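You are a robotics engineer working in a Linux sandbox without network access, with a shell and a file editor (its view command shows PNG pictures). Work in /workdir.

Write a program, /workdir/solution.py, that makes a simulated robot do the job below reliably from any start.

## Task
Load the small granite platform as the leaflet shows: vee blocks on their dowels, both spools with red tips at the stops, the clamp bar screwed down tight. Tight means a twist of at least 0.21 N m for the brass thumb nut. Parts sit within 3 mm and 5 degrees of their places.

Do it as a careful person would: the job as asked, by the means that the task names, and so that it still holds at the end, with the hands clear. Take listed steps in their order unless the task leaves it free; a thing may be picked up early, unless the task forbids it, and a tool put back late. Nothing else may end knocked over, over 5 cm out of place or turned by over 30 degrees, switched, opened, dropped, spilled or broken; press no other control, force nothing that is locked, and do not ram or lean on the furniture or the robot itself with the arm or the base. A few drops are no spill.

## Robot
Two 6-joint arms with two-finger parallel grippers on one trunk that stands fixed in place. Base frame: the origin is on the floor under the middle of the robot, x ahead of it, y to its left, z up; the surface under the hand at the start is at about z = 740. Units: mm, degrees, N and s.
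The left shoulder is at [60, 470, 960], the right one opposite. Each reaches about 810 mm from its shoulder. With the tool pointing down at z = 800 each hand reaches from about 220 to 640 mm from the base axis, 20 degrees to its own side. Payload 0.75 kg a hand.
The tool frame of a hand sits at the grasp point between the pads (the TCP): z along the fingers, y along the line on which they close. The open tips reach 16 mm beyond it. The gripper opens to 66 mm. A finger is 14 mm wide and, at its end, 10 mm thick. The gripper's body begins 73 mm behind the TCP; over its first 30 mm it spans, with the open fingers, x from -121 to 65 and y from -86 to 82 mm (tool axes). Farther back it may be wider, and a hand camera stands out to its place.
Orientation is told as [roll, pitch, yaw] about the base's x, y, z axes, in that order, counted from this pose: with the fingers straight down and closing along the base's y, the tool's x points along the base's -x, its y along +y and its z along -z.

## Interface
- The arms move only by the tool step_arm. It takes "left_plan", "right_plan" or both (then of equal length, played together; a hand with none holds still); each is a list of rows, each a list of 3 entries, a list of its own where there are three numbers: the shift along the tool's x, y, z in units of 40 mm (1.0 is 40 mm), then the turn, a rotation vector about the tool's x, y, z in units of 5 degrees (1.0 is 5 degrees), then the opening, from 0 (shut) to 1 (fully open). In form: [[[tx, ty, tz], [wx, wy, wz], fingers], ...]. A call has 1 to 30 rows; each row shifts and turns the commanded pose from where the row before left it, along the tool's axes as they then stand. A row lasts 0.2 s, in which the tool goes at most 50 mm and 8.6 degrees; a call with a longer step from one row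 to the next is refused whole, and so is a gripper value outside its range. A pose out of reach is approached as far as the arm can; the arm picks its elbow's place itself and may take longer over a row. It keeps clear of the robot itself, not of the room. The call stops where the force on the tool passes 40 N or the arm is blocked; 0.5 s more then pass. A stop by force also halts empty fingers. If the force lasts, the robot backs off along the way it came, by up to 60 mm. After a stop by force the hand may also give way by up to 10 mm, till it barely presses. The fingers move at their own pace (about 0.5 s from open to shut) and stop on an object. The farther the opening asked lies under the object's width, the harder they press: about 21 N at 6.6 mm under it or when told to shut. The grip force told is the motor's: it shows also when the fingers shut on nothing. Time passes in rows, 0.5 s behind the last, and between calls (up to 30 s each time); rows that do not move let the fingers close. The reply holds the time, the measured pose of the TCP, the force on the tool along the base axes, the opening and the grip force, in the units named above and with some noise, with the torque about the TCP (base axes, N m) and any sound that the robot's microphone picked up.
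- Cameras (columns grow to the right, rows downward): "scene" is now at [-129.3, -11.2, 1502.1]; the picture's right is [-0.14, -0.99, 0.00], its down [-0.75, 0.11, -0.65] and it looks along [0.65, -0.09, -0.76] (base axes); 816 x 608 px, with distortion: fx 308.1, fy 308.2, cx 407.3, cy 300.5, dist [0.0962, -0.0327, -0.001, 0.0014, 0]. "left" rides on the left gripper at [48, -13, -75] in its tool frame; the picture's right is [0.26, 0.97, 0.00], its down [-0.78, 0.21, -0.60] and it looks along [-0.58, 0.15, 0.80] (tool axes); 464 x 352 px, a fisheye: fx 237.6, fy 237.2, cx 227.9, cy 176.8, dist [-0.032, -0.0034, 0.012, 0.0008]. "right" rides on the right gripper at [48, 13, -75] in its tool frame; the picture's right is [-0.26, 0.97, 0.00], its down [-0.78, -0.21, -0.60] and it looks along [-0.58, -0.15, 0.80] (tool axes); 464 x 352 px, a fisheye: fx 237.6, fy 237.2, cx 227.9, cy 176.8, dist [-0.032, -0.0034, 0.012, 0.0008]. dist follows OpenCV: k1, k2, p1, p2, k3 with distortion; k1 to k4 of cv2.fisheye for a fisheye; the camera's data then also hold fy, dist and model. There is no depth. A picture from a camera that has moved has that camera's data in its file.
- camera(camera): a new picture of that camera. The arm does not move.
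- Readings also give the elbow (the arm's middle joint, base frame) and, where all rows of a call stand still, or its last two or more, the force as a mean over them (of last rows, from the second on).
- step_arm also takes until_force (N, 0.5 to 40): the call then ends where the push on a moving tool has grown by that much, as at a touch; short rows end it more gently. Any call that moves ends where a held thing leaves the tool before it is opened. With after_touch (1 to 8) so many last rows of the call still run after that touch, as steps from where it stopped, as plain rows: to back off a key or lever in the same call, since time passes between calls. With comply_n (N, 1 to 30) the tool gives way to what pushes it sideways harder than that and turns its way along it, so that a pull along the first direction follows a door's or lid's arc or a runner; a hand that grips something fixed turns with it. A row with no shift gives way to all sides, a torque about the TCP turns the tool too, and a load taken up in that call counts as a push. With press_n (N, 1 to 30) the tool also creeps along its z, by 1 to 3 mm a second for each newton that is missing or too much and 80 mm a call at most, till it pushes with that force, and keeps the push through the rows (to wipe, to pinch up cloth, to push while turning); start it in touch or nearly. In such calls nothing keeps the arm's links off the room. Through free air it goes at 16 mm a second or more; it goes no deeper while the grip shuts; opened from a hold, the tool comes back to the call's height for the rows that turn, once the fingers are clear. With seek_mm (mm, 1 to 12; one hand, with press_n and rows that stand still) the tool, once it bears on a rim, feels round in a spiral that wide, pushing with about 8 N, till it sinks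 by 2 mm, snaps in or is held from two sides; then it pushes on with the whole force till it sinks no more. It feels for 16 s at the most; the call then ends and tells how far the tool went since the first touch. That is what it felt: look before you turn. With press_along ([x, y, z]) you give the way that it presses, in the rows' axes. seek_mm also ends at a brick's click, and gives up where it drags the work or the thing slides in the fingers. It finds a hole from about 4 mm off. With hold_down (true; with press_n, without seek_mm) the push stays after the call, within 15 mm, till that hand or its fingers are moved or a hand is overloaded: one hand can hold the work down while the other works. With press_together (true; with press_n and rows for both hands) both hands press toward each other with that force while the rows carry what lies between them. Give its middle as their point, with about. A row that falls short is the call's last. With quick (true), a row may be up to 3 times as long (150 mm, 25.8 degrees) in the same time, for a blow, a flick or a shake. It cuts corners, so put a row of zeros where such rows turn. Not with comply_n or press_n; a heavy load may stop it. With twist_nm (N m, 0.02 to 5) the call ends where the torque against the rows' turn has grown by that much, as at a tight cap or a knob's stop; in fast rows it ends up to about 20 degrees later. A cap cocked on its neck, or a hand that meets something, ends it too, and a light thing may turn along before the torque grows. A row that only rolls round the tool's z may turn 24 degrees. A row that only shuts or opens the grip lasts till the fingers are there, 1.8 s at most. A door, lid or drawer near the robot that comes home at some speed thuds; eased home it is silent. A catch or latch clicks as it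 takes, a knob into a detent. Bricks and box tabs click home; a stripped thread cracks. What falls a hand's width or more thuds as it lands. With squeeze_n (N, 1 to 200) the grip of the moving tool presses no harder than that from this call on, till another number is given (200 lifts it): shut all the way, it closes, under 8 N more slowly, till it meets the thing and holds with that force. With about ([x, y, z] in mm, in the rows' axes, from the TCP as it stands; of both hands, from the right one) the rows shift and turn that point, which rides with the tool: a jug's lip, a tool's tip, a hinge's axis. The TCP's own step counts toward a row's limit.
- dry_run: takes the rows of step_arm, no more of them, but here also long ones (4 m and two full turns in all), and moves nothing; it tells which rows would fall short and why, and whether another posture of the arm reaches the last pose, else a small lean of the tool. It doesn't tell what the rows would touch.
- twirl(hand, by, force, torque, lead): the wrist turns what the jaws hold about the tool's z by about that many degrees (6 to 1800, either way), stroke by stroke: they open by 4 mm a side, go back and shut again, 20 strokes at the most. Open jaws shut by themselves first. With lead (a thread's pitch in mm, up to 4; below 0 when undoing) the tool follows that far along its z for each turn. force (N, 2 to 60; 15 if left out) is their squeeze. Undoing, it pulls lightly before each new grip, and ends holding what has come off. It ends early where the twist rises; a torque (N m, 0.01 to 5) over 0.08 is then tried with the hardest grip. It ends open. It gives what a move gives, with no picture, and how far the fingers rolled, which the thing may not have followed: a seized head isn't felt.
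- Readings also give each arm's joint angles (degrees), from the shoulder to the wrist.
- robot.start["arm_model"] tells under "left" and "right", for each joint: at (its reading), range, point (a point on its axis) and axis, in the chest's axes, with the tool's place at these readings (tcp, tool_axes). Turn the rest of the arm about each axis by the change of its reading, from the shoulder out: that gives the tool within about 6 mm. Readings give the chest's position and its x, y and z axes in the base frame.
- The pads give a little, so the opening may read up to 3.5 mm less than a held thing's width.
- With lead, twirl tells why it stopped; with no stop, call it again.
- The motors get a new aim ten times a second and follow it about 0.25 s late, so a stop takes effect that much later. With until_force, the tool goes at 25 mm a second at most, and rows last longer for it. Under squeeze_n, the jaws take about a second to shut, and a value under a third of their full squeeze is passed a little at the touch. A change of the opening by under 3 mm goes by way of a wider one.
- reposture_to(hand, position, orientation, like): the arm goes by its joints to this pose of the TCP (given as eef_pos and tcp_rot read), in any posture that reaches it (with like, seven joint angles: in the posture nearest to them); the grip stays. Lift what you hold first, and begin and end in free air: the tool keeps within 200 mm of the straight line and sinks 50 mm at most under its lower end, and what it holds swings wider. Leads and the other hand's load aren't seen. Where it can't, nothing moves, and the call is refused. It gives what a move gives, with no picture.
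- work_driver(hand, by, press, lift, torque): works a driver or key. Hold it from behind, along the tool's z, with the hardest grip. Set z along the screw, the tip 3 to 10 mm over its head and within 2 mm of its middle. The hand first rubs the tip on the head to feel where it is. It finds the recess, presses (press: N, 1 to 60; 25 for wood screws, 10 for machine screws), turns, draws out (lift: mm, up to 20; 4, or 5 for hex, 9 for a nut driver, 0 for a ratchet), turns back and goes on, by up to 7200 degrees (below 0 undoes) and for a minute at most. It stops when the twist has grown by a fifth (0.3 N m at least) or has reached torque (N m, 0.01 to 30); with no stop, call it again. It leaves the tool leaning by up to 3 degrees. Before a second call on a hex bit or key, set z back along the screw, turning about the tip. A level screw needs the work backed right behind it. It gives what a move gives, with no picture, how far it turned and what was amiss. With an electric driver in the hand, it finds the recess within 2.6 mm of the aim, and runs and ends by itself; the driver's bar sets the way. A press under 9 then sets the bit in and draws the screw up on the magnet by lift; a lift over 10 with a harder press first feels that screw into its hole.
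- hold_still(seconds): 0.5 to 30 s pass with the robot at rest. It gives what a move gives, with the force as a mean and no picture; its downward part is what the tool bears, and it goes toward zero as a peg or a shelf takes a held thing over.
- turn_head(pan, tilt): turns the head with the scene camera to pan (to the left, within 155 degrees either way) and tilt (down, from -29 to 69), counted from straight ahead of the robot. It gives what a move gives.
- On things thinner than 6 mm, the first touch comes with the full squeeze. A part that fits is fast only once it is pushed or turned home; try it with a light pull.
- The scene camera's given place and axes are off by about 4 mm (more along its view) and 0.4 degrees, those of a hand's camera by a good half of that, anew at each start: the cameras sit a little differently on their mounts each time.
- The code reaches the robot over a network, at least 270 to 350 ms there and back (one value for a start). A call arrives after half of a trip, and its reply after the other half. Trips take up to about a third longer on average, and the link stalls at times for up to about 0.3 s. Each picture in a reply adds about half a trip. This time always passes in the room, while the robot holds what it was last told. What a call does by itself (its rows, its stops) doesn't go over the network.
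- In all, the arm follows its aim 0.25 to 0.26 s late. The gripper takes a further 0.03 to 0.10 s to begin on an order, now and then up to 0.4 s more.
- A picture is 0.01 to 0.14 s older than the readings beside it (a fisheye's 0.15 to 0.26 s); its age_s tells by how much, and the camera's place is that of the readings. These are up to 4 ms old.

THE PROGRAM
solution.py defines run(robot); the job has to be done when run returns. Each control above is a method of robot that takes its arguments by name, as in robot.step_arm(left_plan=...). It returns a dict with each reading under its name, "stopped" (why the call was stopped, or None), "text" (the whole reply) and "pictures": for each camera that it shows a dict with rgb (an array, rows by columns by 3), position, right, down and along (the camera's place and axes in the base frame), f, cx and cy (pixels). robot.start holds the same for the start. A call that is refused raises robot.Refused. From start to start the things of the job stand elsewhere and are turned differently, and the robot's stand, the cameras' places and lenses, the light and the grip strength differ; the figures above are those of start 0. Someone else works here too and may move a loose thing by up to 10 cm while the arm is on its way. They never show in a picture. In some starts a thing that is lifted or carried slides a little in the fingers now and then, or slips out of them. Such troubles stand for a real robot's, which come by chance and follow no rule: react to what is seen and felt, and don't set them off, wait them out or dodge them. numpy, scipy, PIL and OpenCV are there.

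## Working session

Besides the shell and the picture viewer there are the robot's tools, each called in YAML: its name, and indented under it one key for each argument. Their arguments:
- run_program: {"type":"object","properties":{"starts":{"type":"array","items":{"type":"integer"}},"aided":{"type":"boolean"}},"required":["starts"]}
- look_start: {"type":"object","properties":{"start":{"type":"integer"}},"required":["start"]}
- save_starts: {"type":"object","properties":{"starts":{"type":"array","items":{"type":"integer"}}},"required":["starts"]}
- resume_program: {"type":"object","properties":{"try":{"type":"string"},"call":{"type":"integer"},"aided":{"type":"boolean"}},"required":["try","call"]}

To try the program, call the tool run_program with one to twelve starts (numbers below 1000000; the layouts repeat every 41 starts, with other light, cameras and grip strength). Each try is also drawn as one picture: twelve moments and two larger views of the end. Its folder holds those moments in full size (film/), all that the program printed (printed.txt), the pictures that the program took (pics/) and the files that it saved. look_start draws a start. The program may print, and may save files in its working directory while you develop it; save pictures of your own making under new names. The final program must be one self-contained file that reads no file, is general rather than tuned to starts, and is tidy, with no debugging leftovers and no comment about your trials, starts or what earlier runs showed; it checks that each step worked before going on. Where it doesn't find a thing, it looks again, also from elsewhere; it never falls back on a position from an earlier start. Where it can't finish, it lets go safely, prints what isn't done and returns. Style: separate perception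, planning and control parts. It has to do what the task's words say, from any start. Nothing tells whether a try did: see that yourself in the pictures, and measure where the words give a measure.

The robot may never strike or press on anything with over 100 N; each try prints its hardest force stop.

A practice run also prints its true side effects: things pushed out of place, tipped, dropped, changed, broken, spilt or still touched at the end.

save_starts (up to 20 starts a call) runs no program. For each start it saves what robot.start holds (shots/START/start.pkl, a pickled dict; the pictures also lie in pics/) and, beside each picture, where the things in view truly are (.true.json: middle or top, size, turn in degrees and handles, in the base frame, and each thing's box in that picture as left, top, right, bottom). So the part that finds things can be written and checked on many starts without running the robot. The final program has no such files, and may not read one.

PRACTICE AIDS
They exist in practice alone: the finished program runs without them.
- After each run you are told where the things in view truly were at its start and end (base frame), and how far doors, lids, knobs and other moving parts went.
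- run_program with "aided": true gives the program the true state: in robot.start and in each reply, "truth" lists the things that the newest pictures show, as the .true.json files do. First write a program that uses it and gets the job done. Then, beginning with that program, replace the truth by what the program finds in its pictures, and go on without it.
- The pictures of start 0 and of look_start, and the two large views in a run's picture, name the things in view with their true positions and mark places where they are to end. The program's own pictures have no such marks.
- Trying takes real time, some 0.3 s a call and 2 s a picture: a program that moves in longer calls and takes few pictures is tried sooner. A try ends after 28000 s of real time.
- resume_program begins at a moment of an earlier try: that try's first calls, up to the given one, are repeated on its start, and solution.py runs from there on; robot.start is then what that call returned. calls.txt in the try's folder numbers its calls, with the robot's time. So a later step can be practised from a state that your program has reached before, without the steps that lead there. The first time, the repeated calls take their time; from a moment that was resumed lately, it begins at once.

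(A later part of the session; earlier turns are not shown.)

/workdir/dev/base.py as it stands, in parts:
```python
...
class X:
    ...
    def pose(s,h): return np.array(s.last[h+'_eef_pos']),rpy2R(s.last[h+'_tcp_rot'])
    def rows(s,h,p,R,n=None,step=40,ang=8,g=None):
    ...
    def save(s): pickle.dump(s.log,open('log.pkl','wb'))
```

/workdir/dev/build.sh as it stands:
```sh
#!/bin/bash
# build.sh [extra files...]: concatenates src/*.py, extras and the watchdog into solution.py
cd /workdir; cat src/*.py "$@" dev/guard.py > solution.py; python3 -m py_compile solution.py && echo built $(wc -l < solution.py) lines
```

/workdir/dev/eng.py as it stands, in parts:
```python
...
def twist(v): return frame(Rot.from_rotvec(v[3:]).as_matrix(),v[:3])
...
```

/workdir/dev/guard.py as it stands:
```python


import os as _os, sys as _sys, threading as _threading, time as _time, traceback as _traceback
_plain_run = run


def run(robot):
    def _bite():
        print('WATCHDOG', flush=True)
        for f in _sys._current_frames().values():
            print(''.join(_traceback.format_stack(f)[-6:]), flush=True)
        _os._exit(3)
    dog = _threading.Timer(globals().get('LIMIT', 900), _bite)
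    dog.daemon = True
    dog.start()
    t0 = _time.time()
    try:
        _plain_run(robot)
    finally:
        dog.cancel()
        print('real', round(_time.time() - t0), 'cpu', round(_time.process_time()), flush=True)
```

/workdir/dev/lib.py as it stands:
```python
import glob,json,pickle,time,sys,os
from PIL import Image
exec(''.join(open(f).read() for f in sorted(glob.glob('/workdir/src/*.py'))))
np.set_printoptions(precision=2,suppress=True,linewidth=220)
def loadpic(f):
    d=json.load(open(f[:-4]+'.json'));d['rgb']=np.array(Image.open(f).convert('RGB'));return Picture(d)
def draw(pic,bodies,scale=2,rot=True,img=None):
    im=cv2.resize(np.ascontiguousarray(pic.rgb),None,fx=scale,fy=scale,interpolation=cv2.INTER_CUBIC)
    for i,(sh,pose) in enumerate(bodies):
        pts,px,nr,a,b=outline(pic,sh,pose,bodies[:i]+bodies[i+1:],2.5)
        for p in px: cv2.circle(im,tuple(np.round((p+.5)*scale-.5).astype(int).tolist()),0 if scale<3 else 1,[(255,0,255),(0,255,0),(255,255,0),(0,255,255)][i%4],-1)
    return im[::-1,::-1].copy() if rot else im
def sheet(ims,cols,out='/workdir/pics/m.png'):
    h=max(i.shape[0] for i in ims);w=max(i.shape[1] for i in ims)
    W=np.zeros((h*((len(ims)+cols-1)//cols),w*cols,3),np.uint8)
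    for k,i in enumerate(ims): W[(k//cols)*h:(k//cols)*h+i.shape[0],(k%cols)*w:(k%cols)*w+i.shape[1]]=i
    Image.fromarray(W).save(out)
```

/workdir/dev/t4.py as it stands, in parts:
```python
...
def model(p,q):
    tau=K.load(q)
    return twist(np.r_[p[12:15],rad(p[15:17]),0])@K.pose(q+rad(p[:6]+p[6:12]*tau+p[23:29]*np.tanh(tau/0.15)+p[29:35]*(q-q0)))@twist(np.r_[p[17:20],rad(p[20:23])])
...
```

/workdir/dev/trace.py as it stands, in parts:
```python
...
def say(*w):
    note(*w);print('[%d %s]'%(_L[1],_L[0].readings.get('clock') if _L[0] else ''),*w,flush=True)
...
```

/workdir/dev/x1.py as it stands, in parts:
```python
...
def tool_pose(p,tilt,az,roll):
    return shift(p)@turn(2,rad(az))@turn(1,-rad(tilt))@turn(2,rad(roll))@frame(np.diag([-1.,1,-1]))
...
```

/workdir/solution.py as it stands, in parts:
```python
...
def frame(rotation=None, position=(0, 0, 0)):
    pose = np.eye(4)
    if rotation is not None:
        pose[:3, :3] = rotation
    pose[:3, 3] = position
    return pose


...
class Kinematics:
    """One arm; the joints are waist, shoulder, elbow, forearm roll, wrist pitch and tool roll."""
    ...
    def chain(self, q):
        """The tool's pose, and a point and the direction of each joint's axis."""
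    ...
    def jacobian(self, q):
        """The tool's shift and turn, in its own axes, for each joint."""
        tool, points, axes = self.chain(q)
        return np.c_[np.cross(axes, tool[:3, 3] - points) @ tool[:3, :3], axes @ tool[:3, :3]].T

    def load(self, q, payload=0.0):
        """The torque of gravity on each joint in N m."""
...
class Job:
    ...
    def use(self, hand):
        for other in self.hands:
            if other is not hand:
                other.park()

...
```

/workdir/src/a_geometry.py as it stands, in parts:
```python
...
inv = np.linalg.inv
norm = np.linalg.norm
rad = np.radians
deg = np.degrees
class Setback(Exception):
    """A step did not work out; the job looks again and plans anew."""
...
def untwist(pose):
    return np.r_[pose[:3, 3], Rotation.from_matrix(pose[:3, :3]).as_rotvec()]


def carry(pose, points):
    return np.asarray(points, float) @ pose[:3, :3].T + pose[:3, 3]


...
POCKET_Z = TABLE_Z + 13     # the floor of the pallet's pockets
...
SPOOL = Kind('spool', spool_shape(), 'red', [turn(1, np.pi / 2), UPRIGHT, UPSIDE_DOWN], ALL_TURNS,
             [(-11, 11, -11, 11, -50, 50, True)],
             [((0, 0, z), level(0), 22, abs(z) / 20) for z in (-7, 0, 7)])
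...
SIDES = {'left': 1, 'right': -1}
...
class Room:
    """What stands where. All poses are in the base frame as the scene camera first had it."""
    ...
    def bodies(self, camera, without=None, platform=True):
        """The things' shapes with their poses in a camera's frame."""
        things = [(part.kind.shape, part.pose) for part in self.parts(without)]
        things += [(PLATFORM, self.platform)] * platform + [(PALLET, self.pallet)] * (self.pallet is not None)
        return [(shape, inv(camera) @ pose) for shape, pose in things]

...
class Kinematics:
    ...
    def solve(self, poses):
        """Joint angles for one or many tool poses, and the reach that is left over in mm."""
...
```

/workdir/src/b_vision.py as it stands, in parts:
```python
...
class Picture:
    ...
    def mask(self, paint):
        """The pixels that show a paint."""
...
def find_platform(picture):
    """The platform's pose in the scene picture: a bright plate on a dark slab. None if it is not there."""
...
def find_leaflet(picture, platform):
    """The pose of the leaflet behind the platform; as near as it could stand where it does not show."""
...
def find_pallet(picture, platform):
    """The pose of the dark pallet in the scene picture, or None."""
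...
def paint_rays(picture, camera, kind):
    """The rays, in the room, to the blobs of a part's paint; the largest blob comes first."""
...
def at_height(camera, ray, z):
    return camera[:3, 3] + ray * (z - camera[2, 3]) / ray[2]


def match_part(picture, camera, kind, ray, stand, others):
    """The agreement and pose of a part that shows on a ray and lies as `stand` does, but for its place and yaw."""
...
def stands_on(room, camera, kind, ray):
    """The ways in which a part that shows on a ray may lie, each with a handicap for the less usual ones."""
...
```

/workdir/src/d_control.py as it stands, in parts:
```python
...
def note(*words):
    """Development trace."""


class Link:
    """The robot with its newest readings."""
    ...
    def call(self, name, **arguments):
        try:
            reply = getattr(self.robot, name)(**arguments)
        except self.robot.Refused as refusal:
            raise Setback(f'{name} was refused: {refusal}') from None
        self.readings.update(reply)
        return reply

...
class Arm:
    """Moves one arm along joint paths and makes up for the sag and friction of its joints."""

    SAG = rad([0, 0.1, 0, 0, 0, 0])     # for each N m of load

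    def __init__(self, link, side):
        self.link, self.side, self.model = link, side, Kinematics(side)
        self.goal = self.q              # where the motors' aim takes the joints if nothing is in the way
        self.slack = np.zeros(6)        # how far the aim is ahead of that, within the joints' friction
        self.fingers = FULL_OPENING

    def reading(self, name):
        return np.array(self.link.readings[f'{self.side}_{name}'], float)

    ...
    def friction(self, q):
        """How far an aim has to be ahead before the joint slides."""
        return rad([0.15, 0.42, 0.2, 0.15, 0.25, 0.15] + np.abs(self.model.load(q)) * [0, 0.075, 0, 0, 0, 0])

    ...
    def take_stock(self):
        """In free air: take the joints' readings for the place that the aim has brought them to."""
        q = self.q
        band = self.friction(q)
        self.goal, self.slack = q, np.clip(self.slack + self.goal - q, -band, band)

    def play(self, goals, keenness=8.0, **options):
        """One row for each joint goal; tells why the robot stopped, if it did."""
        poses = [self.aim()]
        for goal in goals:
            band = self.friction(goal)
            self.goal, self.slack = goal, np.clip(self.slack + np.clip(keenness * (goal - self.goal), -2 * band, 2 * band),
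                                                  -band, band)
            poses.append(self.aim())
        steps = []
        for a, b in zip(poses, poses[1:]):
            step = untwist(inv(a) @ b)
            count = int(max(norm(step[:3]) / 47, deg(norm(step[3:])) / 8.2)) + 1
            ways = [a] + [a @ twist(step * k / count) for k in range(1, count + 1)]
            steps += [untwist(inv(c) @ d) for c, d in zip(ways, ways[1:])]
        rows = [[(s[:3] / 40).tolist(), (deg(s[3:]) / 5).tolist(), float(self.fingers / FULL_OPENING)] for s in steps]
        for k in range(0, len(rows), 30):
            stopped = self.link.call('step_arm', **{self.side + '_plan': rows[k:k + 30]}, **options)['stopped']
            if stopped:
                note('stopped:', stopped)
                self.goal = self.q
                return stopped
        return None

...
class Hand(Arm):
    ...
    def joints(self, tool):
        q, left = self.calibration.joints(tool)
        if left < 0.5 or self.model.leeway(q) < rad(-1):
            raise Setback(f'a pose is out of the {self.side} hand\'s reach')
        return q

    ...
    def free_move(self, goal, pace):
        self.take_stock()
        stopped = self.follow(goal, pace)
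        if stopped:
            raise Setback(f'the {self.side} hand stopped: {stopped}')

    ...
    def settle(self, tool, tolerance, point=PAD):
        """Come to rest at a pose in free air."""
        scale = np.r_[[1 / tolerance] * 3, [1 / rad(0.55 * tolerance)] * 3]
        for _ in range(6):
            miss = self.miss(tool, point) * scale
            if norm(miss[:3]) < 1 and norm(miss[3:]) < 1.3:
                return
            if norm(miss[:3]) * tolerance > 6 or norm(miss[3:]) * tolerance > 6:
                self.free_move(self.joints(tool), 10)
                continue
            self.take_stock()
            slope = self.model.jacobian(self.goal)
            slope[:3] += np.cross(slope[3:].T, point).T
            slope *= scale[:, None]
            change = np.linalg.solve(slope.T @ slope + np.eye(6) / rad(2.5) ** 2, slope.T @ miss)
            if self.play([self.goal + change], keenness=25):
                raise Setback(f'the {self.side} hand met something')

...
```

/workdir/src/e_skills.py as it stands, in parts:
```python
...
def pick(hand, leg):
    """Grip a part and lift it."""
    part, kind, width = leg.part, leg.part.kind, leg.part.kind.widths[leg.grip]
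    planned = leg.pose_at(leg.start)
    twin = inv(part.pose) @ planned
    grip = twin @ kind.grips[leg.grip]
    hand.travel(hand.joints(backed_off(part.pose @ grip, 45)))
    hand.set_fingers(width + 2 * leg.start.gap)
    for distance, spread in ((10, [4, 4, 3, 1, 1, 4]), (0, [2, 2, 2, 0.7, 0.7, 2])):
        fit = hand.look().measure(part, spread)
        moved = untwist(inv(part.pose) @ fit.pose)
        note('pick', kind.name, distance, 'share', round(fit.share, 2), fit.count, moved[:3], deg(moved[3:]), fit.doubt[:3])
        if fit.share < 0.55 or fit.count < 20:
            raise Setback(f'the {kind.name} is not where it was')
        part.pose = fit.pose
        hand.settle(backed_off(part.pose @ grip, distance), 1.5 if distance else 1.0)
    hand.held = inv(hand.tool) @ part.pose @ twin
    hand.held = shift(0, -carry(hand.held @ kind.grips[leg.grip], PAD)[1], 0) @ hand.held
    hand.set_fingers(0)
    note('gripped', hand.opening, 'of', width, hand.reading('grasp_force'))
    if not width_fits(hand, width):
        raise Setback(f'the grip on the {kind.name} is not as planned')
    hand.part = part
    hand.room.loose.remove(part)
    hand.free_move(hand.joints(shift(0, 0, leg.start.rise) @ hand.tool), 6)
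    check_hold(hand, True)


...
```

```bash
cd /workdir; cat > dev/x4.py <<'EOF'

LIMIT=500
def run(robot):
    link=Link(robot);arms=[Arm(link,s) for s in SIDES];rng=np.random.default_rng(1);data=[]
    C=[a.read_pose for a in arms];C0=[c.copy() for c in C]
    def rec(tag):
        data.append((tag,[dict(C=c.copy(),P=a.read_pose,F=a.reading('ft_force'),T=a.reading('ft_torque'),J=a.reading('joint angles') if a.side+'_joint angles' in link.readings else None) for a,c in zip(arms,C)]))
    def go(qs,n,still=0):
        plans={}
        for i,(a,q) in enumerate(zip(arms,qs)):
            q0=a.model.solve(C[i])[0];rows=[]
            for k in range(1,n+1):
                P=a.model.pose(q0+(q-q0)*k/n);s=untwist(inv(C[i])@P);C[i]=P
                rows.append([(s[:3]/40).tolist(),(deg(s[3:])/5).tolist(),1.0])
            plans[a.side+'_plan']=rows+[[[0,0,0],[0,0,0],1.0]]*still
        r=link.call('step_arm',**plans)
        if r['stopped']: say(r['stopped'])
    rec('start');say([a.reading('tcp_rot') for a in arms])
    for rep,(x,y,z,t,h) in enumerate([(330,300,930,0,0),(450,130,950,30,-40),(540,120,950,45,-30),(430,260,920,15,10),(560,330,930,35,-20)]):
        qs=[a.model.solve(tool_pose([x,y*SIDES[a.side],z],rad(t),rad(h*SIDES[a.side]),rad(20*rep-40)))[0] for a in arms]
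        go(qs,18);rec('long')
        link.call('hold_still',seconds=0.5);rec('hold')
        for k in range(12):
            d=rad(rng.choice([-1,1],6)*rng.uniform(0.3,1.0,6)*[1.2,3,1.5,1.5,1.8,1.5])
            go([q+d for q in qs],2,2*(k%2));rec('short')
    _pickle.dump(data,open('data.pkl','wb'))
EOF
dev/build.sh dev/trace.py dev/x4.py
```

```text
built 1606 lines
```

run_program:
  starts: [18,6,0,3,2,7]

```text
start 18: the program ran to its end; ended at 119 s after 70 calls; force stops 0; side effects: none; picture: runs/011_start18/film.png
truly, at the start (base frame, mm): blue vee block middle [364.0, 433.0, 755.0], turned 118.0 degrees; blue vee block middle [322.0, 217.0, 755.0], turned -14.0 degrees; blue vee block middle [558.0, 233.0, 755.0], turned -164.0 degrees; blue vee block middle [438.0, 298.0, 755.0], turned -169.0 degrees; red-tipped spool middle [338.0, 135.0, 803.0], turned -89.0 degrees; red-tipped spool middle [339.0, 65.0, 803.0], turned -89.0 degrees; orange clamp bar middle [351.0, -220.0, 747.0], turned 126.0 degrees; brass thumb nut middle [469.0, -185.0, 748.0], turned -55.0 degrees; brass thumb nut middle [343.0, -365.0, 748.0], turned -176.0 degrees; twin spool pallet middle [338.0, 100.0, 757.0], turned -89.0 degrees
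truly, at the end (base frame, mm): blue vee block middle [364.0, 433.0, 755.0], turned 118.0 degrees; blue vee block middle [322.0, 217.0, 755.0], turned -14.0 degrees; blue vee block middle [558.0, 233.0, 755.0], turned -164.0 degrees; blue vee block middle [438.0, 298.0, 755.0], turned -169.0 degrees; red-tipped spool middle [338.0, 135.0, 803.0], turned -89.0 degrees; red-tipped spool middle [339.0, 65.0, 803.0], turned -89.0 degrees; orange clamp bar middle [351.0, -220.0, 747.0], turned 126.0 degrees; brass thumb nut middle [469.0, -185.0, 748.0], turned -55.0 degrees; brass thumb nut middle [343.0, -365.0, 748.0], turned -176.0 degrees; leaflet middle [768.0, -92.0, 873.0], turned -93.0 degrees; twin spool pallet middle [338.0, 100.0, 757.0], turned -89.0 degrees
[0 ] [array([0.5, 0.4, 0. ]), array([-0.5,  0.3,  0. ])]
real 150 cpu 2

start 6: the program ran to its end; ended at 114 s after 70 calls; force stops 0; side effects: none; picture: runs/011_start6/film.png
truly, at the start (base frame, mm): blue vee block middle [442.0, 337.0, 755.0], turned -88.0 degrees; blue vee block middle [262.0, 362.0, 755.0], turned 73.0 degrees; blue vee block middle [329.0, 347.0, 755.0], turned 176.0 degrees; blue vee block middle [316.0, 282.0, 755.0], turned 121.0 degrees; red-tipped spool middle [324.0, 159.0, 803.0], turned -84.0 degrees; red-tipped spool middle [331.0, 89.0, 803.0], turned -84.0 degrees; orange clamp bar middle [383.0, -182.0, 747.0], turned -68.0 degrees; brass thumb nut middle [497.0, -158.0, 748.0], turned -143.0 degrees; brass thumb nut middle [474.0, -359.0, 748.0], turned -145.0 degrees; twin spool pallet middle [328.0, 124.0, 757.0], turned -84.0 degrees
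truly, at the end (base frame, mm): blue vee block middle [442.0, 337.0, 755.0], turned -88.0 degrees; blue vee block middle [262.0, 362.0, 755.0], turned 73.0 degrees; blue vee block middle [329.0, 347.0, 755.0], turned 176.0 degrees; blue vee block middle [316.0, 282.0, 755.0], turned 121.0 degrees; red-tipped spool middle [324.0, 159.0, 803.0], turned -84.0 degrees; red-tipped spool middle [331.0, 89.0, 803.0], turned -84.0 degrees; orange clamp bar middle [383.0, -182.0, 747.0], turned -68.0 degrees; brass thumb nut middle [497.0, -158.0, 748.0], turned -143.0 degrees; brass thumb nut middle [474.0, -359.0, 748.0], turned -145.0 degrees; leaflet middle [745.0, 112.0, 873.0], turned -84.0 degrees; twin spool pallet middle [328.0, 124.0, 757.0], turned -84.0 degrees
[0 ] [array([ 0.4,  0.3, -0.1]), array([-0.7,  0.3,  0.1])]
real 142 cpu 2

start 0: the program ran to its end; ended at 117 s after 70 calls; force stops 0; side effects: none; picture: runs/011_start0/film.png
truly, at the start (base frame, mm): blue vee block middle [349.0, 316.0, 755.0], turned 57.0 degrees; blue vee block middle [305.0, 144.0, 755.0], turned 158.0 degrees; blue vee block middle [477.0, 176.0, 755.0], turned -23.0 degrees; blue vee block middle [378.0, 89.0, 755.0], turned 134.0 degrees; red-tipped spool middle [347.0, -19.0, 803.0], turned -115.0 degrees; red-tipped spool middle [318.0, -83.0, 803.0], turned -115.0 degrees; orange clamp bar middle [418.0, -339.0, 747.0], turned 81.0 degrees; brass thumb nut middle [282.0, -447.0, 748.0], turned 137.0 degrees; brass thumb nut middle [534.0, -240.0, 748.0], turned 51.0 degrees; twin spool pallet middle [332.0, -51.0, 757.0], turned -115.0 degrees
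truly, at the end (base frame, mm): blue vee block middle [349.0, 316.0, 755.0], turned 57.0 degrees; blue vee block middle [305.0, 144.0, 755.0], turned 158.0 degrees; blue vee block middle [477.0, 176.0, 755.0], turned -23.0 degrees; blue vee block middle [378.0, 89.0, 755.0], turned 134.0 degrees; red-tipped spool middle [347.0, -19.0, 803.0], turned -115.0 degrees; red-tipped spool middle [318.0, -83.0, 803.0], turned -115.0 degrees; orange clamp bar middle [418.0, -339.0, 747.0], turned 81.0 degrees; brass thumb nut middle [282.0, -447.0, 748.0], turned 137.0 degrees; brass thumb nut middle [534.0, -240.0, 748.0], turned 51.0 degrees; leaflet middle [764.0, -32.0, 873.0], turned -99.0 degrees; twin spool pallet middle [332.0, -51.0, 757.0], turned -115.0 degrees
[0 ] [array([ 0.4,  0.5, -0.1]), array([-0.5,  0.3,  0. ])]
real 140 cpu 2

start 3: the program ran to its end; ended at 118 s after 70 calls; force stops 0; side effects: none; picture: runs/011_start3/film.png
truly, at the start (base frame, mm): blue vee block middle [324.0, 222.0, 755.0], turned 103.0 degrees; blue vee block middle [316.0, 88.0, 755.0], turned 38.0 degrees; blue vee block middle [503.0, 200.0, 755.0], turned 73.0 degrees; blue vee block middle [429.0, 166.0, 755.0], turned 128.0 degrees; red-tipped spool middle [284.0, -55.0, 803.0], turned -83.0 degrees; red-tipped spool middle [292.0, -124.0, 803.0], turned -83.0 degrees; orange clamp bar middle [344.0, -380.0, 747.0], turned -117.0 degrees; brass thumb nut middle [366.0, 17.0, 748.0], turned 20.0 degrees; brass thumb nut middle [476.0, -299.0, 748.0], turned 98.0 degrees; twin spool pallet middle [288.0, -90.0, 757.0], turned -83.0 degrees; leaflet middle [713.0, 36.0, 873.0], turned -95.0 degrees
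truly, at the end (base frame, mm): blue vee block middle [324.0, 222.0, 755.0], turned 103.0 degrees; blue vee block middle [316.0, 88.0, 755.0], turned 38.0 degrees; blue vee block middle [503.0, 200.0, 755.0], turned 73.0 degrees; blue vee block middle [429.0, 166.0, 755.0], turned 128.0 degrees; red-tipped spool middle [284.0, -55.0, 803.0], turned -83.0 degrees; red-tipped spool middle [292.0, -124.0, 803.0], turned -83.0 degrees; orange clamp bar middle [344.0, -380.0, 747.0], turned -117.0 degrees; brass thumb nut middle [366.0, 17.0, 748.0], turned 20.0 degrees; brass thumb nut middle [476.0, -299.0, 748.0], turned 98.0 degrees; leaflet middle [713.0, 36.0, 873.0], turned -95.0 degrees; twin spool pallet middle [288.0, -90.0, 757.0], turned -83.0 degrees
[0 ] [array([ 0.7,  0.5, -0.1]), array([-0.5,  0.3,  0.2])]
real 155 cpu 2

start 2: the program ran to its end; ended at 121 s after 70 calls; force stops 0; side effects: none; picture: runs/011_start2/film.png
truly, at the start (base frame, mm): blue vee block middle [411.0, 341.0, 755.0], turned 15.0 degrees; blue vee block middle [486.0, 194.0, 755.0], turned -108.0 degrees; blue vee block middle [538.0, 338.0, 755.0], turned -148.0 degrees; blue vee block middle [395.0, 236.0, 755.0], turned -117.0 degrees; red-tipped spool middle [392.0, 81.0, 803.0], turned -114.0 degrees; red-tipped spool middle [363.0, 17.0, 803.0], turned -114.0 degrees; orange clamp bar middle [465.0, -376.0, 747.0], turned -153.0 degrees; brass thumb nut middle [351.0, -177.0, 748.0], turned 34.0 degrees; brass thumb nut middle [393.0, -256.0, 748.0], turned 118.0 degrees; twin spool pallet middle [378.0, 49.0, 757.0], turned -114.0 degrees
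truly, at the end (base frame, mm): blue vee block middle [411.0, 341.0, 755.0], turned 15.0 degrees; blue vee block middle [486.0, 194.0, 755.0], turned -108.0 degrees; blue vee block middle [538.0, 338.0, 755.0], turned -148.0 degrees; blue vee block middle [395.0, 236.0, 755.0], turned -117.0 degrees; red-tipped spool middle [392.0, 81.0, 803.0], turned -114.0 degrees; red-tipped spool middle [363.0, 17.0, 803.0], turned -114.0 degrees; orange clamp bar middle [465.0, -376.0, 747.0], turned -153.0 degrees; brass thumb nut middle [351.0, -177.0, 748.0], turned 34.0 degrees; brass thumb nut middle [393.0, -256.0, 748.0], turned 118.0 degrees; twin spool pallet middle [378.0, 49.0, 757.0], turned -114.0 degrees; leaflet middle [841.0, -53.0, 873.0], turned -89.0 degrees
[0 ] [array([ 0.5,  0.4, -0.1]), array([-0.5,  0.4,  0. ])]
real 152 cpu 2

start 7: the program ran to its end; ended at 115 s after 70 calls; force stops 0; side effects: none; picture: runs/011_start7/film.png
truly, at the start (base frame, mm): blue vee block middle [429.0, 411.0, 755.0], turned -32.0 degrees; blue vee block middle [357.0, 315.0, 755.0], turned 158.0 degrees; blue vee block middle [587.0, 483.0, 755.0], turned 111.0 degrees; blue vee block middle [466.0, 316.0, 755.0], turned 25.0 degrees; red-tipped spool middle [333.0, 110.0, 803.0], turned -84.0 degrees; red-tipped spool middle [341.0, 40.0, 803.0], turned -84.0 degrees; orange clamp bar middle [422.0, 47.0, 747.0], turned 96.0 degrees; brass thumb nut middle [586.0, -127.0, 748.0], turned -28.0 degrees; brass thumb nut middle [427.0, -219.0, 748.0], turned 26.0 degrees; twin spool pallet middle [337.0, 75.0, 757.0], turned -84.0 degrees
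truly, at the end (base frame, mm): blue vee block middle [429.0, 411.0, 755.0], turned -32.0 degrees; blue vee block middle [357.0, 315.0, 755.0], turned 158.0 degrees; blue vee block middle [587.0, 483.0, 755.0], turned 111.0 degrees; blue vee block middle [466.0, 316.0, 755.0], turned 25.0 degrees; red-tipped spool middle [333.0, 110.0, 803.0], turned -84.0 degrees; red-tipped spool middle [341.0, 40.0, 803.0], turned -84.0 degrees; orange clamp bar middle [422.0, 47.0, 747.0], turned 96.0 degrees; brass thumb nut middle [586.0, -127.0, 748.0], turned -28.0 degrees; brass thumb nut middle [427.0, -219.0, 748.0], turned 26.0 degrees; leaflet middle [745.0, 183.0, 873.0], turned -86.0 degrees; twin spool pallet middle [337.0, 75.0, 757.0], turned -84.0 degrees
[0 ] [array([ 0.2,  0.3, -0.1]), array([-0.7,  0.3,  0. ])]
real 148 cpu 2
```

```bash
cd /workdir; stat -c '%y %n' runs/011_*/data.pkl runs/011_*/solution.py | cut -c12-19,36-; cat > dev/t9.py <<'EOF'
exec(open('/workdir/dev/lib.py').read())
from scipy.optimize import least_squares
allrows=[]
for st in (18,6,0,3,2,7):
    data=pickle.load(open(f'/workdir/runs/011_start{st}/data.pkl','rb'))
    for i,side in enumerate(SIDES):
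        m=Kinematics(side);P0=data[0][1][i]['P']
        q0=m.solve(P0)[0]
        # start command: un-sag shoulder so that orientation is nominal
        def res(d): return untwist(m.pose(q0+d))[3:]*0+untwist(inv(m.pose(q0+d))@frame(np.diag([-1,1,-1.]),P0[:3,3]))[3:]
        J=m.jacobian(q0)[3:,1];r=res(np.zeros(6));d=np.zeros(6);d[1]=J@r/(J@J)
        C0=frame(np.diag([-1,1,-1.]),m.pose(q0+d)[:3,3])
        D=C0@inv(P0);prev=None;rows=[]
        for tag,rec in data:
            r=rec[i];qc=m.solve(D@r['C'])[0];q=m.solve(r['P'])[0];tau=m.load(q)
            tool,pts,ax=m.chain(q);Jb=np.c_[np.cross(ax,tool[:3,3]-pts)/1000,ax]
            tq=Jb@np.r_[r['F'],r['T']]
            if prev is not None: rows.append(np.r_[st,i,['long','hold','short'].index(tag),deg(q-qc),deg(q-prev[0]),deg(qc-prev[1]),tau,tq])
            prev=q,qc
        rows=np.array(rows);allrows.append(rows)
        out=[]
        for j in range(6):
            e,dq,dc,tau,tq=(rows[:,3+j+6*k] for k in range(5));mv=(np.abs(dq)>0.35)&(rows[:,2]==2)
            s=np.sign(dq)
            A=np.c_[np.ones(len(e)),-s]
            if j in(1,2):A=np.c_[A,tau-np.mean(tau),-s*(np.abs(tau)-np.mean(np.abs(tau)))]
            c=np.linalg.lstsq(A[mv],e[mv],rcond=None)[0]
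            out.append('%s sd%.2f'%(c,np.std(e[mv]-A[mv]@c)))
        print(st,side,'sag0 %.2f'%deg(d[1]),' | '.join(out))
R=np.concatenate(allrows);np.save('/tmp/fr.npy',R)
print('mean tau',R[:,21:27].mean(0))
import matplotlib;matplotlib.use('Agg');import matplotlib.pyplot as plt
f,a=plt.subplots(2,6,figsize=(20,8))
for j in range(6):
    e,dq,dc,tau,tq=(R[:,3+j+6*k] for k in range(5))
    a[0,j].scatter(np.clip(dq,-5,5),e,c=R[:,2],s=6);a[1,j].scatter(e,tq,c=tau,s=6)
plt.tight_layout();plt.savefig('/workdir/pics/m.png',dpi=80)
EOF
python3 dev/t9.py
```

```text
16:27:19 runs/011_start0/data.pkl
16:26:42 runs/011_start18/data.pkl
16:26:47 runs/011_start2/data.pkl
16:26:50 runs/011_start3/data.pkl
16:27:22 runs/011_start6/data.pkl
16:26:41 runs/011_start7/data.pkl
16:24:56 runs/011_start0/solution.py
16:24:08 runs/011_start18/solution.py
16:24:12 runs/011_start2/solution.py
16:24:12 runs/011_start3/solution.py
16:24:57 runs/011_start6/solution.py
16:24:11 runs/011_start7/solution.py
18 left sag0 -0.64 [0.03 0.18] sd0.12 | [1.03 1.13 0.19 0.11] sd0.11 | [ 0.01  0.46 -0.27 -0.02] sd0.16 | [-0.16  0.09] sd0.32 | [0.07 0.31] sd0.23 | [ 0.1  -0.03] sd0.33
18 right sag0 -0.58 [0.05 0.15] sd0.11 | [0.79 0.93 0.16 0.06] sd0.15 | [ 0.15  0.33 -0.17 -0.07] sd0.24 | [-0.    0.06] sd0.31 | [0.04 0.17] sd0.23 | [-0.09  0.07] sd0.35
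6 left sag0 -0.50 [-0.    0.15] sd0.09 | [0.97 1.02 0.15 0.08] sd0.09 | [-0.03  0.33  0.04  0.07] sd0.14 | [-0.29  0.13] sd0.38 | [0.12 0.23] sd0.22 | [0.25 0.14] sd0.31
6 right sag0 -0.76 [0.02 0.12] sd0.10 | [1.05 1.12 0.15 0.07] sd0.12 | [ 0.13  0.42 -0.23 -0.01] sd0.17 | [0.33 0.03] sd0.34 | [-0.04  0.24] sd0.27 | [-0.18  0.04] sd0.36
0 left sag0 -0.62 [0.04 0.14] sd0.12 | [1.04 1.08 0.2  0.07] sd0.13 | [ 0.03  0.4  -0.32 -0.14] sd0.16 | [-0.44  0.11] sd0.35 | [0.02 0.24] sd0.19 | [0.36 0.12] sd0.36
0 right sag0 -0.58 [0.04 0.16] sd0.13 | [0.92 1.11 0.16 0.1 ] sd0.14 | [ 0.06  0.32 -0.13  0.  ] sd0.16 | [0.1  0.04] sd0.29 | [0.08 0.18] sd0.18 | [-0.06  0.11] sd0.37
3 left sag0 -0.86 [0.13 0.13] sd0.10 | [1.05 0.96 0.15 0.1 ] sd0.17 | [ 0.14  0.49  0.03 -0.14] sd0.21 | [-0.31  0.04] sd0.34 | [-0.05  0.28] sd0.26 | [0.33 0.05] sd0.27
3 right sag0 -0.58 [0.07 0.11] sd0.12 | [0.99 0.98 0.11 0.07] sd0.10 | [-0.01  0.38 -0.12 -0.29] sd0.19 | [ 0.08 -0.02] sd0.30 | [0.02 0.23] sd0.28 | [-0.19  0.08] sd0.34
2 left sag0 -0.64 [0.06 0.13] sd0.11 | [1.03 1.06 0.18 0.12] sd0.13 | [ 0.    0.4  -0.48 -0.26] sd0.25 | [-0.26  0.09] sd0.36 | [0.1  0.27] sd0.32 | [0.35 0.04] sd0.37
2 right sag0 -0.64 [0.01 0.12] sd0.11 | [0.96 1.   0.13 0.08] sd0.14 | [ 0.03  0.36  0.02 -0.35] sd0.17 | [0.21 0.13] sd0.27 | [0.14 0.18] sd0.23 | [-0.23  0.01] sd0.38
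7 left sag0 -0.36 [-0.04  0.15] sd0.17 | [0.87 1.12 0.06 0.09] sd0.17 | [0.11 0.47 0.23 0.31] sd0.28 | [-0.25  0.04] sd0.40 | [0.16 0.24] sd0.26 | [0.31 0.05] sd0.41
7 right sag0 -0.76 [-0.02  0.17] sd0.13 | [0.88 1.09 0.19 0.09] sd0.14 | [ 0.17  0.36 -0.24 -0.17] sd0.23 | [0.49 0.03] sd0.31 | [-0.08  0.27] sd0.26 | [-0.34 -0.01] sd0.37
mean tau [ 0.    6.58  3.94  0.    0.41 -0.01]Traceback (most recent call last):
  File "/workdir/dev/t9.py", line 32, in <module>
    import matplotlib;matplotlib.use('Agg');import matplotlib.pyplot as plt
    ^^^^^^^^^^^^^^^^^
ModuleNotFoundError: No module named 'matplotlib'
```

```bash
cd /workdir; cat > dev/t10.py <<'EOF'
exec(open('/workdir/dev/lib.py').read())
from scipy.optimize import least_squares
R=np.load('/tmp/fr.npy')
for j in range(6):
    e,dq,dc,tau,tq=(R[:,3+j+6*k] for k in range(5))
    A=np.c_[np.ones(len(e)),tq,tau];c=np.linalg.lstsq(A,e,rcond=None)[0]
    print(j,'e ~ 1,tq,tau',c.round(3),'sd',np.std(e-A@c).round(3),'sd e',e.std().round(2),'sd tq',tq.std().round(2))
    for tag in (0,2):
        mv=(np.abs(dq)>0.35)&(R[:,2]==tag);s=np.sign(dq)
        A=np.c_[np.ones(len(e)),s,s*np.abs(tau)*(j in(1,2))];c=np.linalg.lstsq(A[mv],tq[mv],rcond=None)[0];print('    tag',tag,'tq ~ 1,s,s*tau',c.round(3),np.std(tq[mv]-A[mv]@c).round(3))
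runs=[]
for st in (18,6,0,3,2,7):
    data=pickle.load(open(f'/workdir/runs/011_start{st}/data.pkl','rb'))
    for i,side in enumerate(SIDES):
        m=Kinematics(side);P0=data[0][1][i]['P']
        Cs=np.array([r[i]['C'] for _,r in data]);Ps=np.array([r[i]['P'] for _,r in data]);qs=m.solve(Ps)[0]
        runs.append((st,m,P0,Cs,Ps,qs,np.array([m.load(q) for q in qs]),np.array([m.jacobian(q) for q in qs]),[t for t,_ in data]))
def resid(p,d,run):
    st,m,P0,Cs,Ps,qs,tau,J,tags=run
    qc=m.solve(P0@twist(np.r_[d[:3],rad(d[3:])])@inv(P0)@Cs)[0]
    band=rad(p[:6]+np.abs(tau)*[0,p[6],p[7],0,0,0]);sag=rad(tau*[0,p[8],p[9],0,p[10],0])
    pred=np.clip(qs[:-1],(qc+sag-band)[1:],(qc+sag+band)[1:])
    r=np.einsum('nij,nj->ni',J[1:],qs[1:]-pred);return np.c_[r[:,:3],deg(r[:,3:])],deg(qs[1:]-pred)
def f(x): return np.concatenate([(resid(x[:11],x[11+6*k:17+6*k],r)[0]*[1,1,1,3,3,3]).ravel() for k,r in enumerate(runs)])
x=least_squares(f,np.r_[.14,.5,.38,.07,.24,.07,.085,0,.15,0,0,np.zeros(6*len(runs))],loss='soft_l1').x
print(x[:11].round(3))
for k,r in enumerate(runs):
    c,jq=resid(x[:11],x[11+6*k:17+6*k],r);d=x[11+6*k:17+6*k];C0=r[2]@twist(np.r_[d[:3],rad(d[3:])])
    tags=np.array(r[8][1:])
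    print(r[0],d,'C0',C0[:3,3],deg(untwist(C0@np.diag([-1,1,-1,1.]))[3:]),'short',c[tags=='short'].std(0),'long',np.sqrt((c[tags=='long']**2).mean(0)),'hold',np.sqrt((c[tags=='hold']**2).mean(0)))
print(resid(x[:11],x[11:17],runs[0])[1][:30])
EOF
python3 dev/t10.py
```

```text
0 e ~ 1,tq,tau [0.01 0.2  0.  ] sd 0.175 sd e 0.19 sd tq 0.33
    tag 0 tq ~ 1,s,s*tau [ 0.04 -0.18  0.  ] 0.33
    tag 2 tq ~ 1,s,s*tau [ 0.04 -0.17  0.  ] 0.284
1 e ~ 1,tq,tau [ 0.84  0.64 -0.03] sd 0.693 sd e 0.96 sd tq 1.03
    tag 0 tq ~ 1,s,s*tau [ 0.14  0.36 -0.06] 0.329
    tag 2 tq ~ 1,s,s*tau [ 0.49  0.46 -0.2 ] 0.755
2 e ~ 1,tq,tau [-0.06  0.19  0.03] sd 0.246 sd e 0.41 sd tq 1.7
    tag 0 tq ~ 1,s,s*tau [-0.06 -2.18 -0.  ] 0.476
    tag 2 tq ~ 1,s,s*tau [ 0.12 -0.93 -0.2 ] 0.684
3 e ~ 1,tq,tau [-0.04  0.18  0.64] sd 0.424 sd e 0.43 sd tq 0.1
    tag 0 tq ~ 1,s,s*tau [-0.   -0.03  0.  ] 0.08
    tag 2 tq ~ 1,s,s*tau [ 0.   -0.01  0.  ] 0.104
4 e ~ 1,tq,tau [-0.12  0.07  0.52] sd 0.31 sd e 0.34 sd tq 0.97
    tag 0 tq ~ 1,s,s*tau [-0.5 -1.2  0. ] 1.034
    tag 2 tq ~ 1,s,s*tau [-0.01 -0.14  0.  ] 0.895
5 e ~ 1,tq,tau [0.06 1.62 0.09] sd 0.43 sd e 0.43 sd tq 0.04
    tag 0 tq ~ 1,s,s*tau [-0.01 -0.    0.  ] 0.032
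    tag 2 tq ~ 1,s,s*tau [-0.01 -0.01  0.  ] 0.037
[ 0.15  0.53  0.65  0.1   0.21  0.12  0.08 -0.06  0.16  0.08  0.17]
18 [-0.05  0.18 -6.    0.7  -0.63 -0.06] C0 [ 315.79  161.53 1057.9 ] [-0.2  -0.23  0.05] short [0.95 0.83 0.87 0.17 0.2  0.14] long [0.78 0.94 0.53 0.08 0.15 0.13] hold [0.51 0.58 0.39 0.07 0.11 0.17]
18 [ 0.69 -0.29 -7.39 -0.75 -0.72 -0.01] C0 [ 332.75 -119.12 1049.6 ] [ 0.25 -0.42  0.02] short [1.05 0.67 0.94 0.15 0.17 0.18] long [0.31 0.91 0.88 0.06 0.13 0.15] hold [0.37 0.74 0.19 0.14 0.06 0.15]
6 [ 0.79  1.03 -5.23  0.68 -0.56 -0.  ] C0 [ 292.84  199.39 1122.64] [-0.28 -0.26 -0.1 ] short [0.67 0.68 0.6  0.14 0.14 0.17] long [0.52 0.89 0.45 0.09 0.17 0.25] hold [0.38 0.46 0.1  0.12 0.13 0.27]
6 [ 0.73 -1.2  -8.08 -1.06 -0.44  0.07] C0 [ 282.22  -65.9  1097.29] [ 0.36 -0.14  0.03] short [0.73 0.56 0.65 0.16 0.18 0.16] long [0.92 0.7  0.52 0.1  0.17 0.15] hold [0.22 0.13 0.28 0.13 0.07 0.08]
0 [-0.01  0.34 -6.87  0.75 -0.59 -0.07] C0 [ 328.27  133.89 1050.78] [-0.35 -0.09 -0.03] short [0.7  0.65 0.65 0.14 0.14 0.16] long [0.34 0.56 0.43 0.08 0.17 0.12] hold [0.54 0.29 0.36 0.11 0.19 0.11]
0 [ 0.1  -0.01 -6.94 -0.79 -0.59 -0.08] C0 [ 324.24 -142.45 1023.04] [ 0.29 -0.29  0.08] short [0.85 0.63 0.69 0.11 0.15 0.15] long [1.07 0.56 0.57 0.13 0.21 0.13] hold [0.86 0.52 0.62 0.12 0.18 0.12]
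3 [-0.42  0.84 -8.09  0.91 -0.66 -0.  ] C0 [ 337.69  108.44 1022.5 ] [-0.21 -0.15 -0.1 ] short [0.88 0.69 0.97 0.15 0.18 0.18] long [1.52 0.67 0.91 0.15 0.19 0.12] hold [1.35 0.42 0.67 0.09 0.23 0.09]
3 [ 0.35 -0.29 -6.17 -0.73 -0.7  -0.01] C0 [ 315.59 -160.93 1065.37] [ 0.23 -0.4   0.22] short [1.   0.59 0.78 0.16 0.18 0.18] long [0.69 1.2  0.73 0.16 0.11 0.17] hold [0.52 0.44 0.5  0.1  0.04 0.23]
2 [ 0.2   0.84 -6.02  0.71 -0.61 -0.01] C0 [ 306.15  178.98 1085.53] [-0.21 -0.21 -0.09] short [0.96 0.73 0.71 0.14 0.18 0.17] long [0.66 1.16 0.56 0.12 0.2  0.13] hold [0.54 0.87 0.33 0.09 0.24 0.11]
2 [ 0.25 -0.47 -7.18 -0.77 -0.6  -0.12] C0 [ 324.8  -141.51 1042.79] [ 0.27 -0.2   0.12] short [0.97 0.63 0.77 0.14 0.18 0.13] long [0.95 0.72 0.51 0.08 0.18 0.08] hold [0.47 0.61 0.36 0.13 0.17 0.08]
7 [ 1.04  0.42 -3.63  0.46 -0.52  0.05] C0 [ 305.08  286.01 1137.03] [-0.26 -0.22 -0.15] short [1.1  1.08 1.17 0.15 0.19 0.21] long [0.79 0.69 0.37 0.12 0.17 0.17] hold [0.98 0.38 0.54 0.12 0.21 0.17]
7 [  0.27  -0.3  -10.87  -1.22  -0.49  -0.06] C0 [ 289.89    0.84 1024.87] [ 0.52 -0.19  0.06] short [1.09 0.8  0.73 0.12 0.15 0.17] long [0.98 1.01 1.06 0.11 0.18 0.15] hold [1.18 0.7  1.   0.15 0.18 0.12]
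[[-0.26  0.11 -0.26 -0.11  0.33 -0.34]
 [-0.21  0.04 -0.13  0.    0.27 -0.29]
 [-0.08 -0.02 -0.04 -0.17  0.05  0.  ]
 [-0.05  0.05  0.15  0.    0.22 -0.17]
 [-0.03  0.05 -0.07  0.04  0.06 -0.02]
 [-0.06 -0.05  0.11 -0.15 -0.24 -0.37]
 [-0.11 -0.   -0.01  0.   -0.03 -0.02]
 [-0.09 -0.16  0.01 -0.02  0.08 -0.21]
 [ 0.28 -0.07  0.2  -0.18  0.03  0.38]
 [ 0.08 -0.07  0.07 -0.03 -0.09  0.17]
 [ 0.26 -0.09  0.04  0.03 -0.08  0.32]
 [-0.02 -0.07  0.24  0.05 -0.21 -0.06]
 [-0.15 -0.11 -0.02  0.23 -0.08 -0.21]
 [ 0.12  0.   -0.16 -0.2   0.03  0.37]
 [-0.09 -0.25  0.39  0.12 -0.05 -0.23]
 [ 0.05 -0.24  0.34 -0.21 -0.15  0.03]
 [-0.06 -0.15  0.21  0.09 -0.01  0.01]
 [ 0.11  0.27 -0.17 -0.09  0.31  0.11]
 [-0.07  0.01 -0.13  0.41  0.04 -0.28]
 [-0.04  0.1  -0.18  0.16 -0.02 -0.12]
 [ 0.05  0.05  0.18 -0.08 -0.11  0.39]
 [-0.05  0.05 -0.17  0.01  0.09  0.13]
 [ 0.12 -0.02 -0.19 -0.02 -0.25 -0.14]
 [ 0.09  0.13  0.26  0.03 -0.13  0.04]
 [ 0.06 -0.06 -0.11  0.33 -0.17 -0.19]
 [ 0.19  0.09  0.   -0.26 -0.02  0.44]
 [ 0.27  0.2   0.06 -0.5   0.12  0.4 ]
 [ 0.1   0.15 -0.07  0.19 -0.11  0.06]
 [ 0.05 -0.12  0.08 -0.5   0.22  0.73]
 [ 0.08 -0.05 -0.03 -0.57  0.14  0.85]]
```

```bash
cd /workdir; python3 - <<'EOF'
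import re
s=open('src/d_control.py').read()
s=s.replace("SAG = rad([0, 0.1, 0, 0, 0, 0])     # for each N m of load","SAG = rad([0, 0.16, 0.08, 0, 0.17, 0])      # for each N m of load")
s=s.replace("rad([0.15, 0.42, 0.2, 0.15, 0.25, 0.15] + np.abs(self.model.load(q)) * [0, 0.075, 0, 0, 0, 0])","rad([0.15, 0.53, 0.4, 0.1, 0.21, 0.12] + np.abs(self.model.load(q)) * [0, 0.08, 0, 0, 0, 0])")
s=s.replace('''        q = self.q
        band = self.friction(q)
        self.goal, self.slack = q, np.clip(self.slack + self.goal - q, -band, band)
''','''        q = self.q
        band, ahead = self.friction(q), self.slack + self.goal - q
        self.goal, self.slack = q, (ahead + np.clip(ahead, -band, band)) / 2
''')
s=s.replace('''                note('stopped:', stopped)
                self.goal = self.q
''','''                self.goal, self.slack = self.q, self.SAG * self.model.load(self.q)
''')
s=s.replace('''        for _ in range(6):
            miss = self.miss(tool, point) * scale
            if norm(miss[:3]) < 1 and norm(miss[3:]) < 1.3:
                return
            if norm(miss[:3]) * tolerance > 6 or norm(miss[3:]) * tolerance > 6:
                self.free_move(self.joints(tool), 10)
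                continue
''','''        for attempt in range(5):
            miss = self.miss(tool, point) * scale
            if norm(miss[:3]) < 1 and norm(miss[3:]) < 1.3:
                return
            if attempt and norm(miss[:3]) * tolerance > 5:
                raise Setback(f'the {self.side} hand does not get to its place')
            if norm(miss[:3]) * tolerance > 4 or norm(miss[3:]) * tolerance > 6:
                self.free_move(self.joints(tool), 8)
                continue
''')
open('src/d_control.py','w').write(s)
s=open('src/e_skills.py').read()
s=s.replace('''    for distance, spread in ((10, [4, 4, 3, 1, 1, 4]), (0, [2, 2, 2, 0.7, 0.7, 2])):''','''    for distance, spread in ((20, [4, 4, 3, 1, 1, 4]), (0, [2, 2, 2, 0.7, 0.7, 2])):''')
open('src/e_skills.py','w').write(s)
EOF
cat > dev/t11.py <<'EOF'
exec(open('/workdir/dev/lib.py').read())
pic=loadpic('/workdir/shots/18/pics/000_scene.png')
pl=find_platform(pic);room=Room(pl,find_leaflet(pic,pl));room.pallet=find_pallet(pic,pl)
others=room.bodies(pic.pose)
for ray in paint_rays(pic,pic.pose,SPOOL):
    st=stands_on(room,pic.pose,SPOOL,ray)
    print(at_height(pic.pose,ray,POCKET_Z+85),[(round(m[0],2),carry(m[1],SPOOL.middle).round()) for m in [match_part(pic,pic.pose,SPOOL,ray,s,others) for s,h in st]])
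im=np.array(Image.open('/workdir/runs/010_start18/c0005_scene.jpg'))
sheet([cv2.resize(np.ascontiguousarray(i[270:400,330:470]),None,fx=5,fy=5,interpolation=cv2.INTER_CUBIC) for i in (pic.rgb,np.repeat(pic.mask('red')[...,None]*np.uint8(255),3,2))],2)
EOF
python3 dev/t11.py
```

```text
[342.69  64.31 838.  ] [(0.65, array([452., 154., 751.])), (0.86, array([335., 132., 803.]))]
[342.2  134.52 838.  ] [(0.64, array([453., 164., 751.])), (0.85, array([335., 132., 803.]))]
[315.17 128.78 838.  ] [(0.65, array([451., 159., 751.])), (0.86, array([334., 133., 803.]))]
[316.23  62.29 838.  ] [(0.64, array([451., 154., 751.])), (0.86, array([336.,  63., 803.]))]
```

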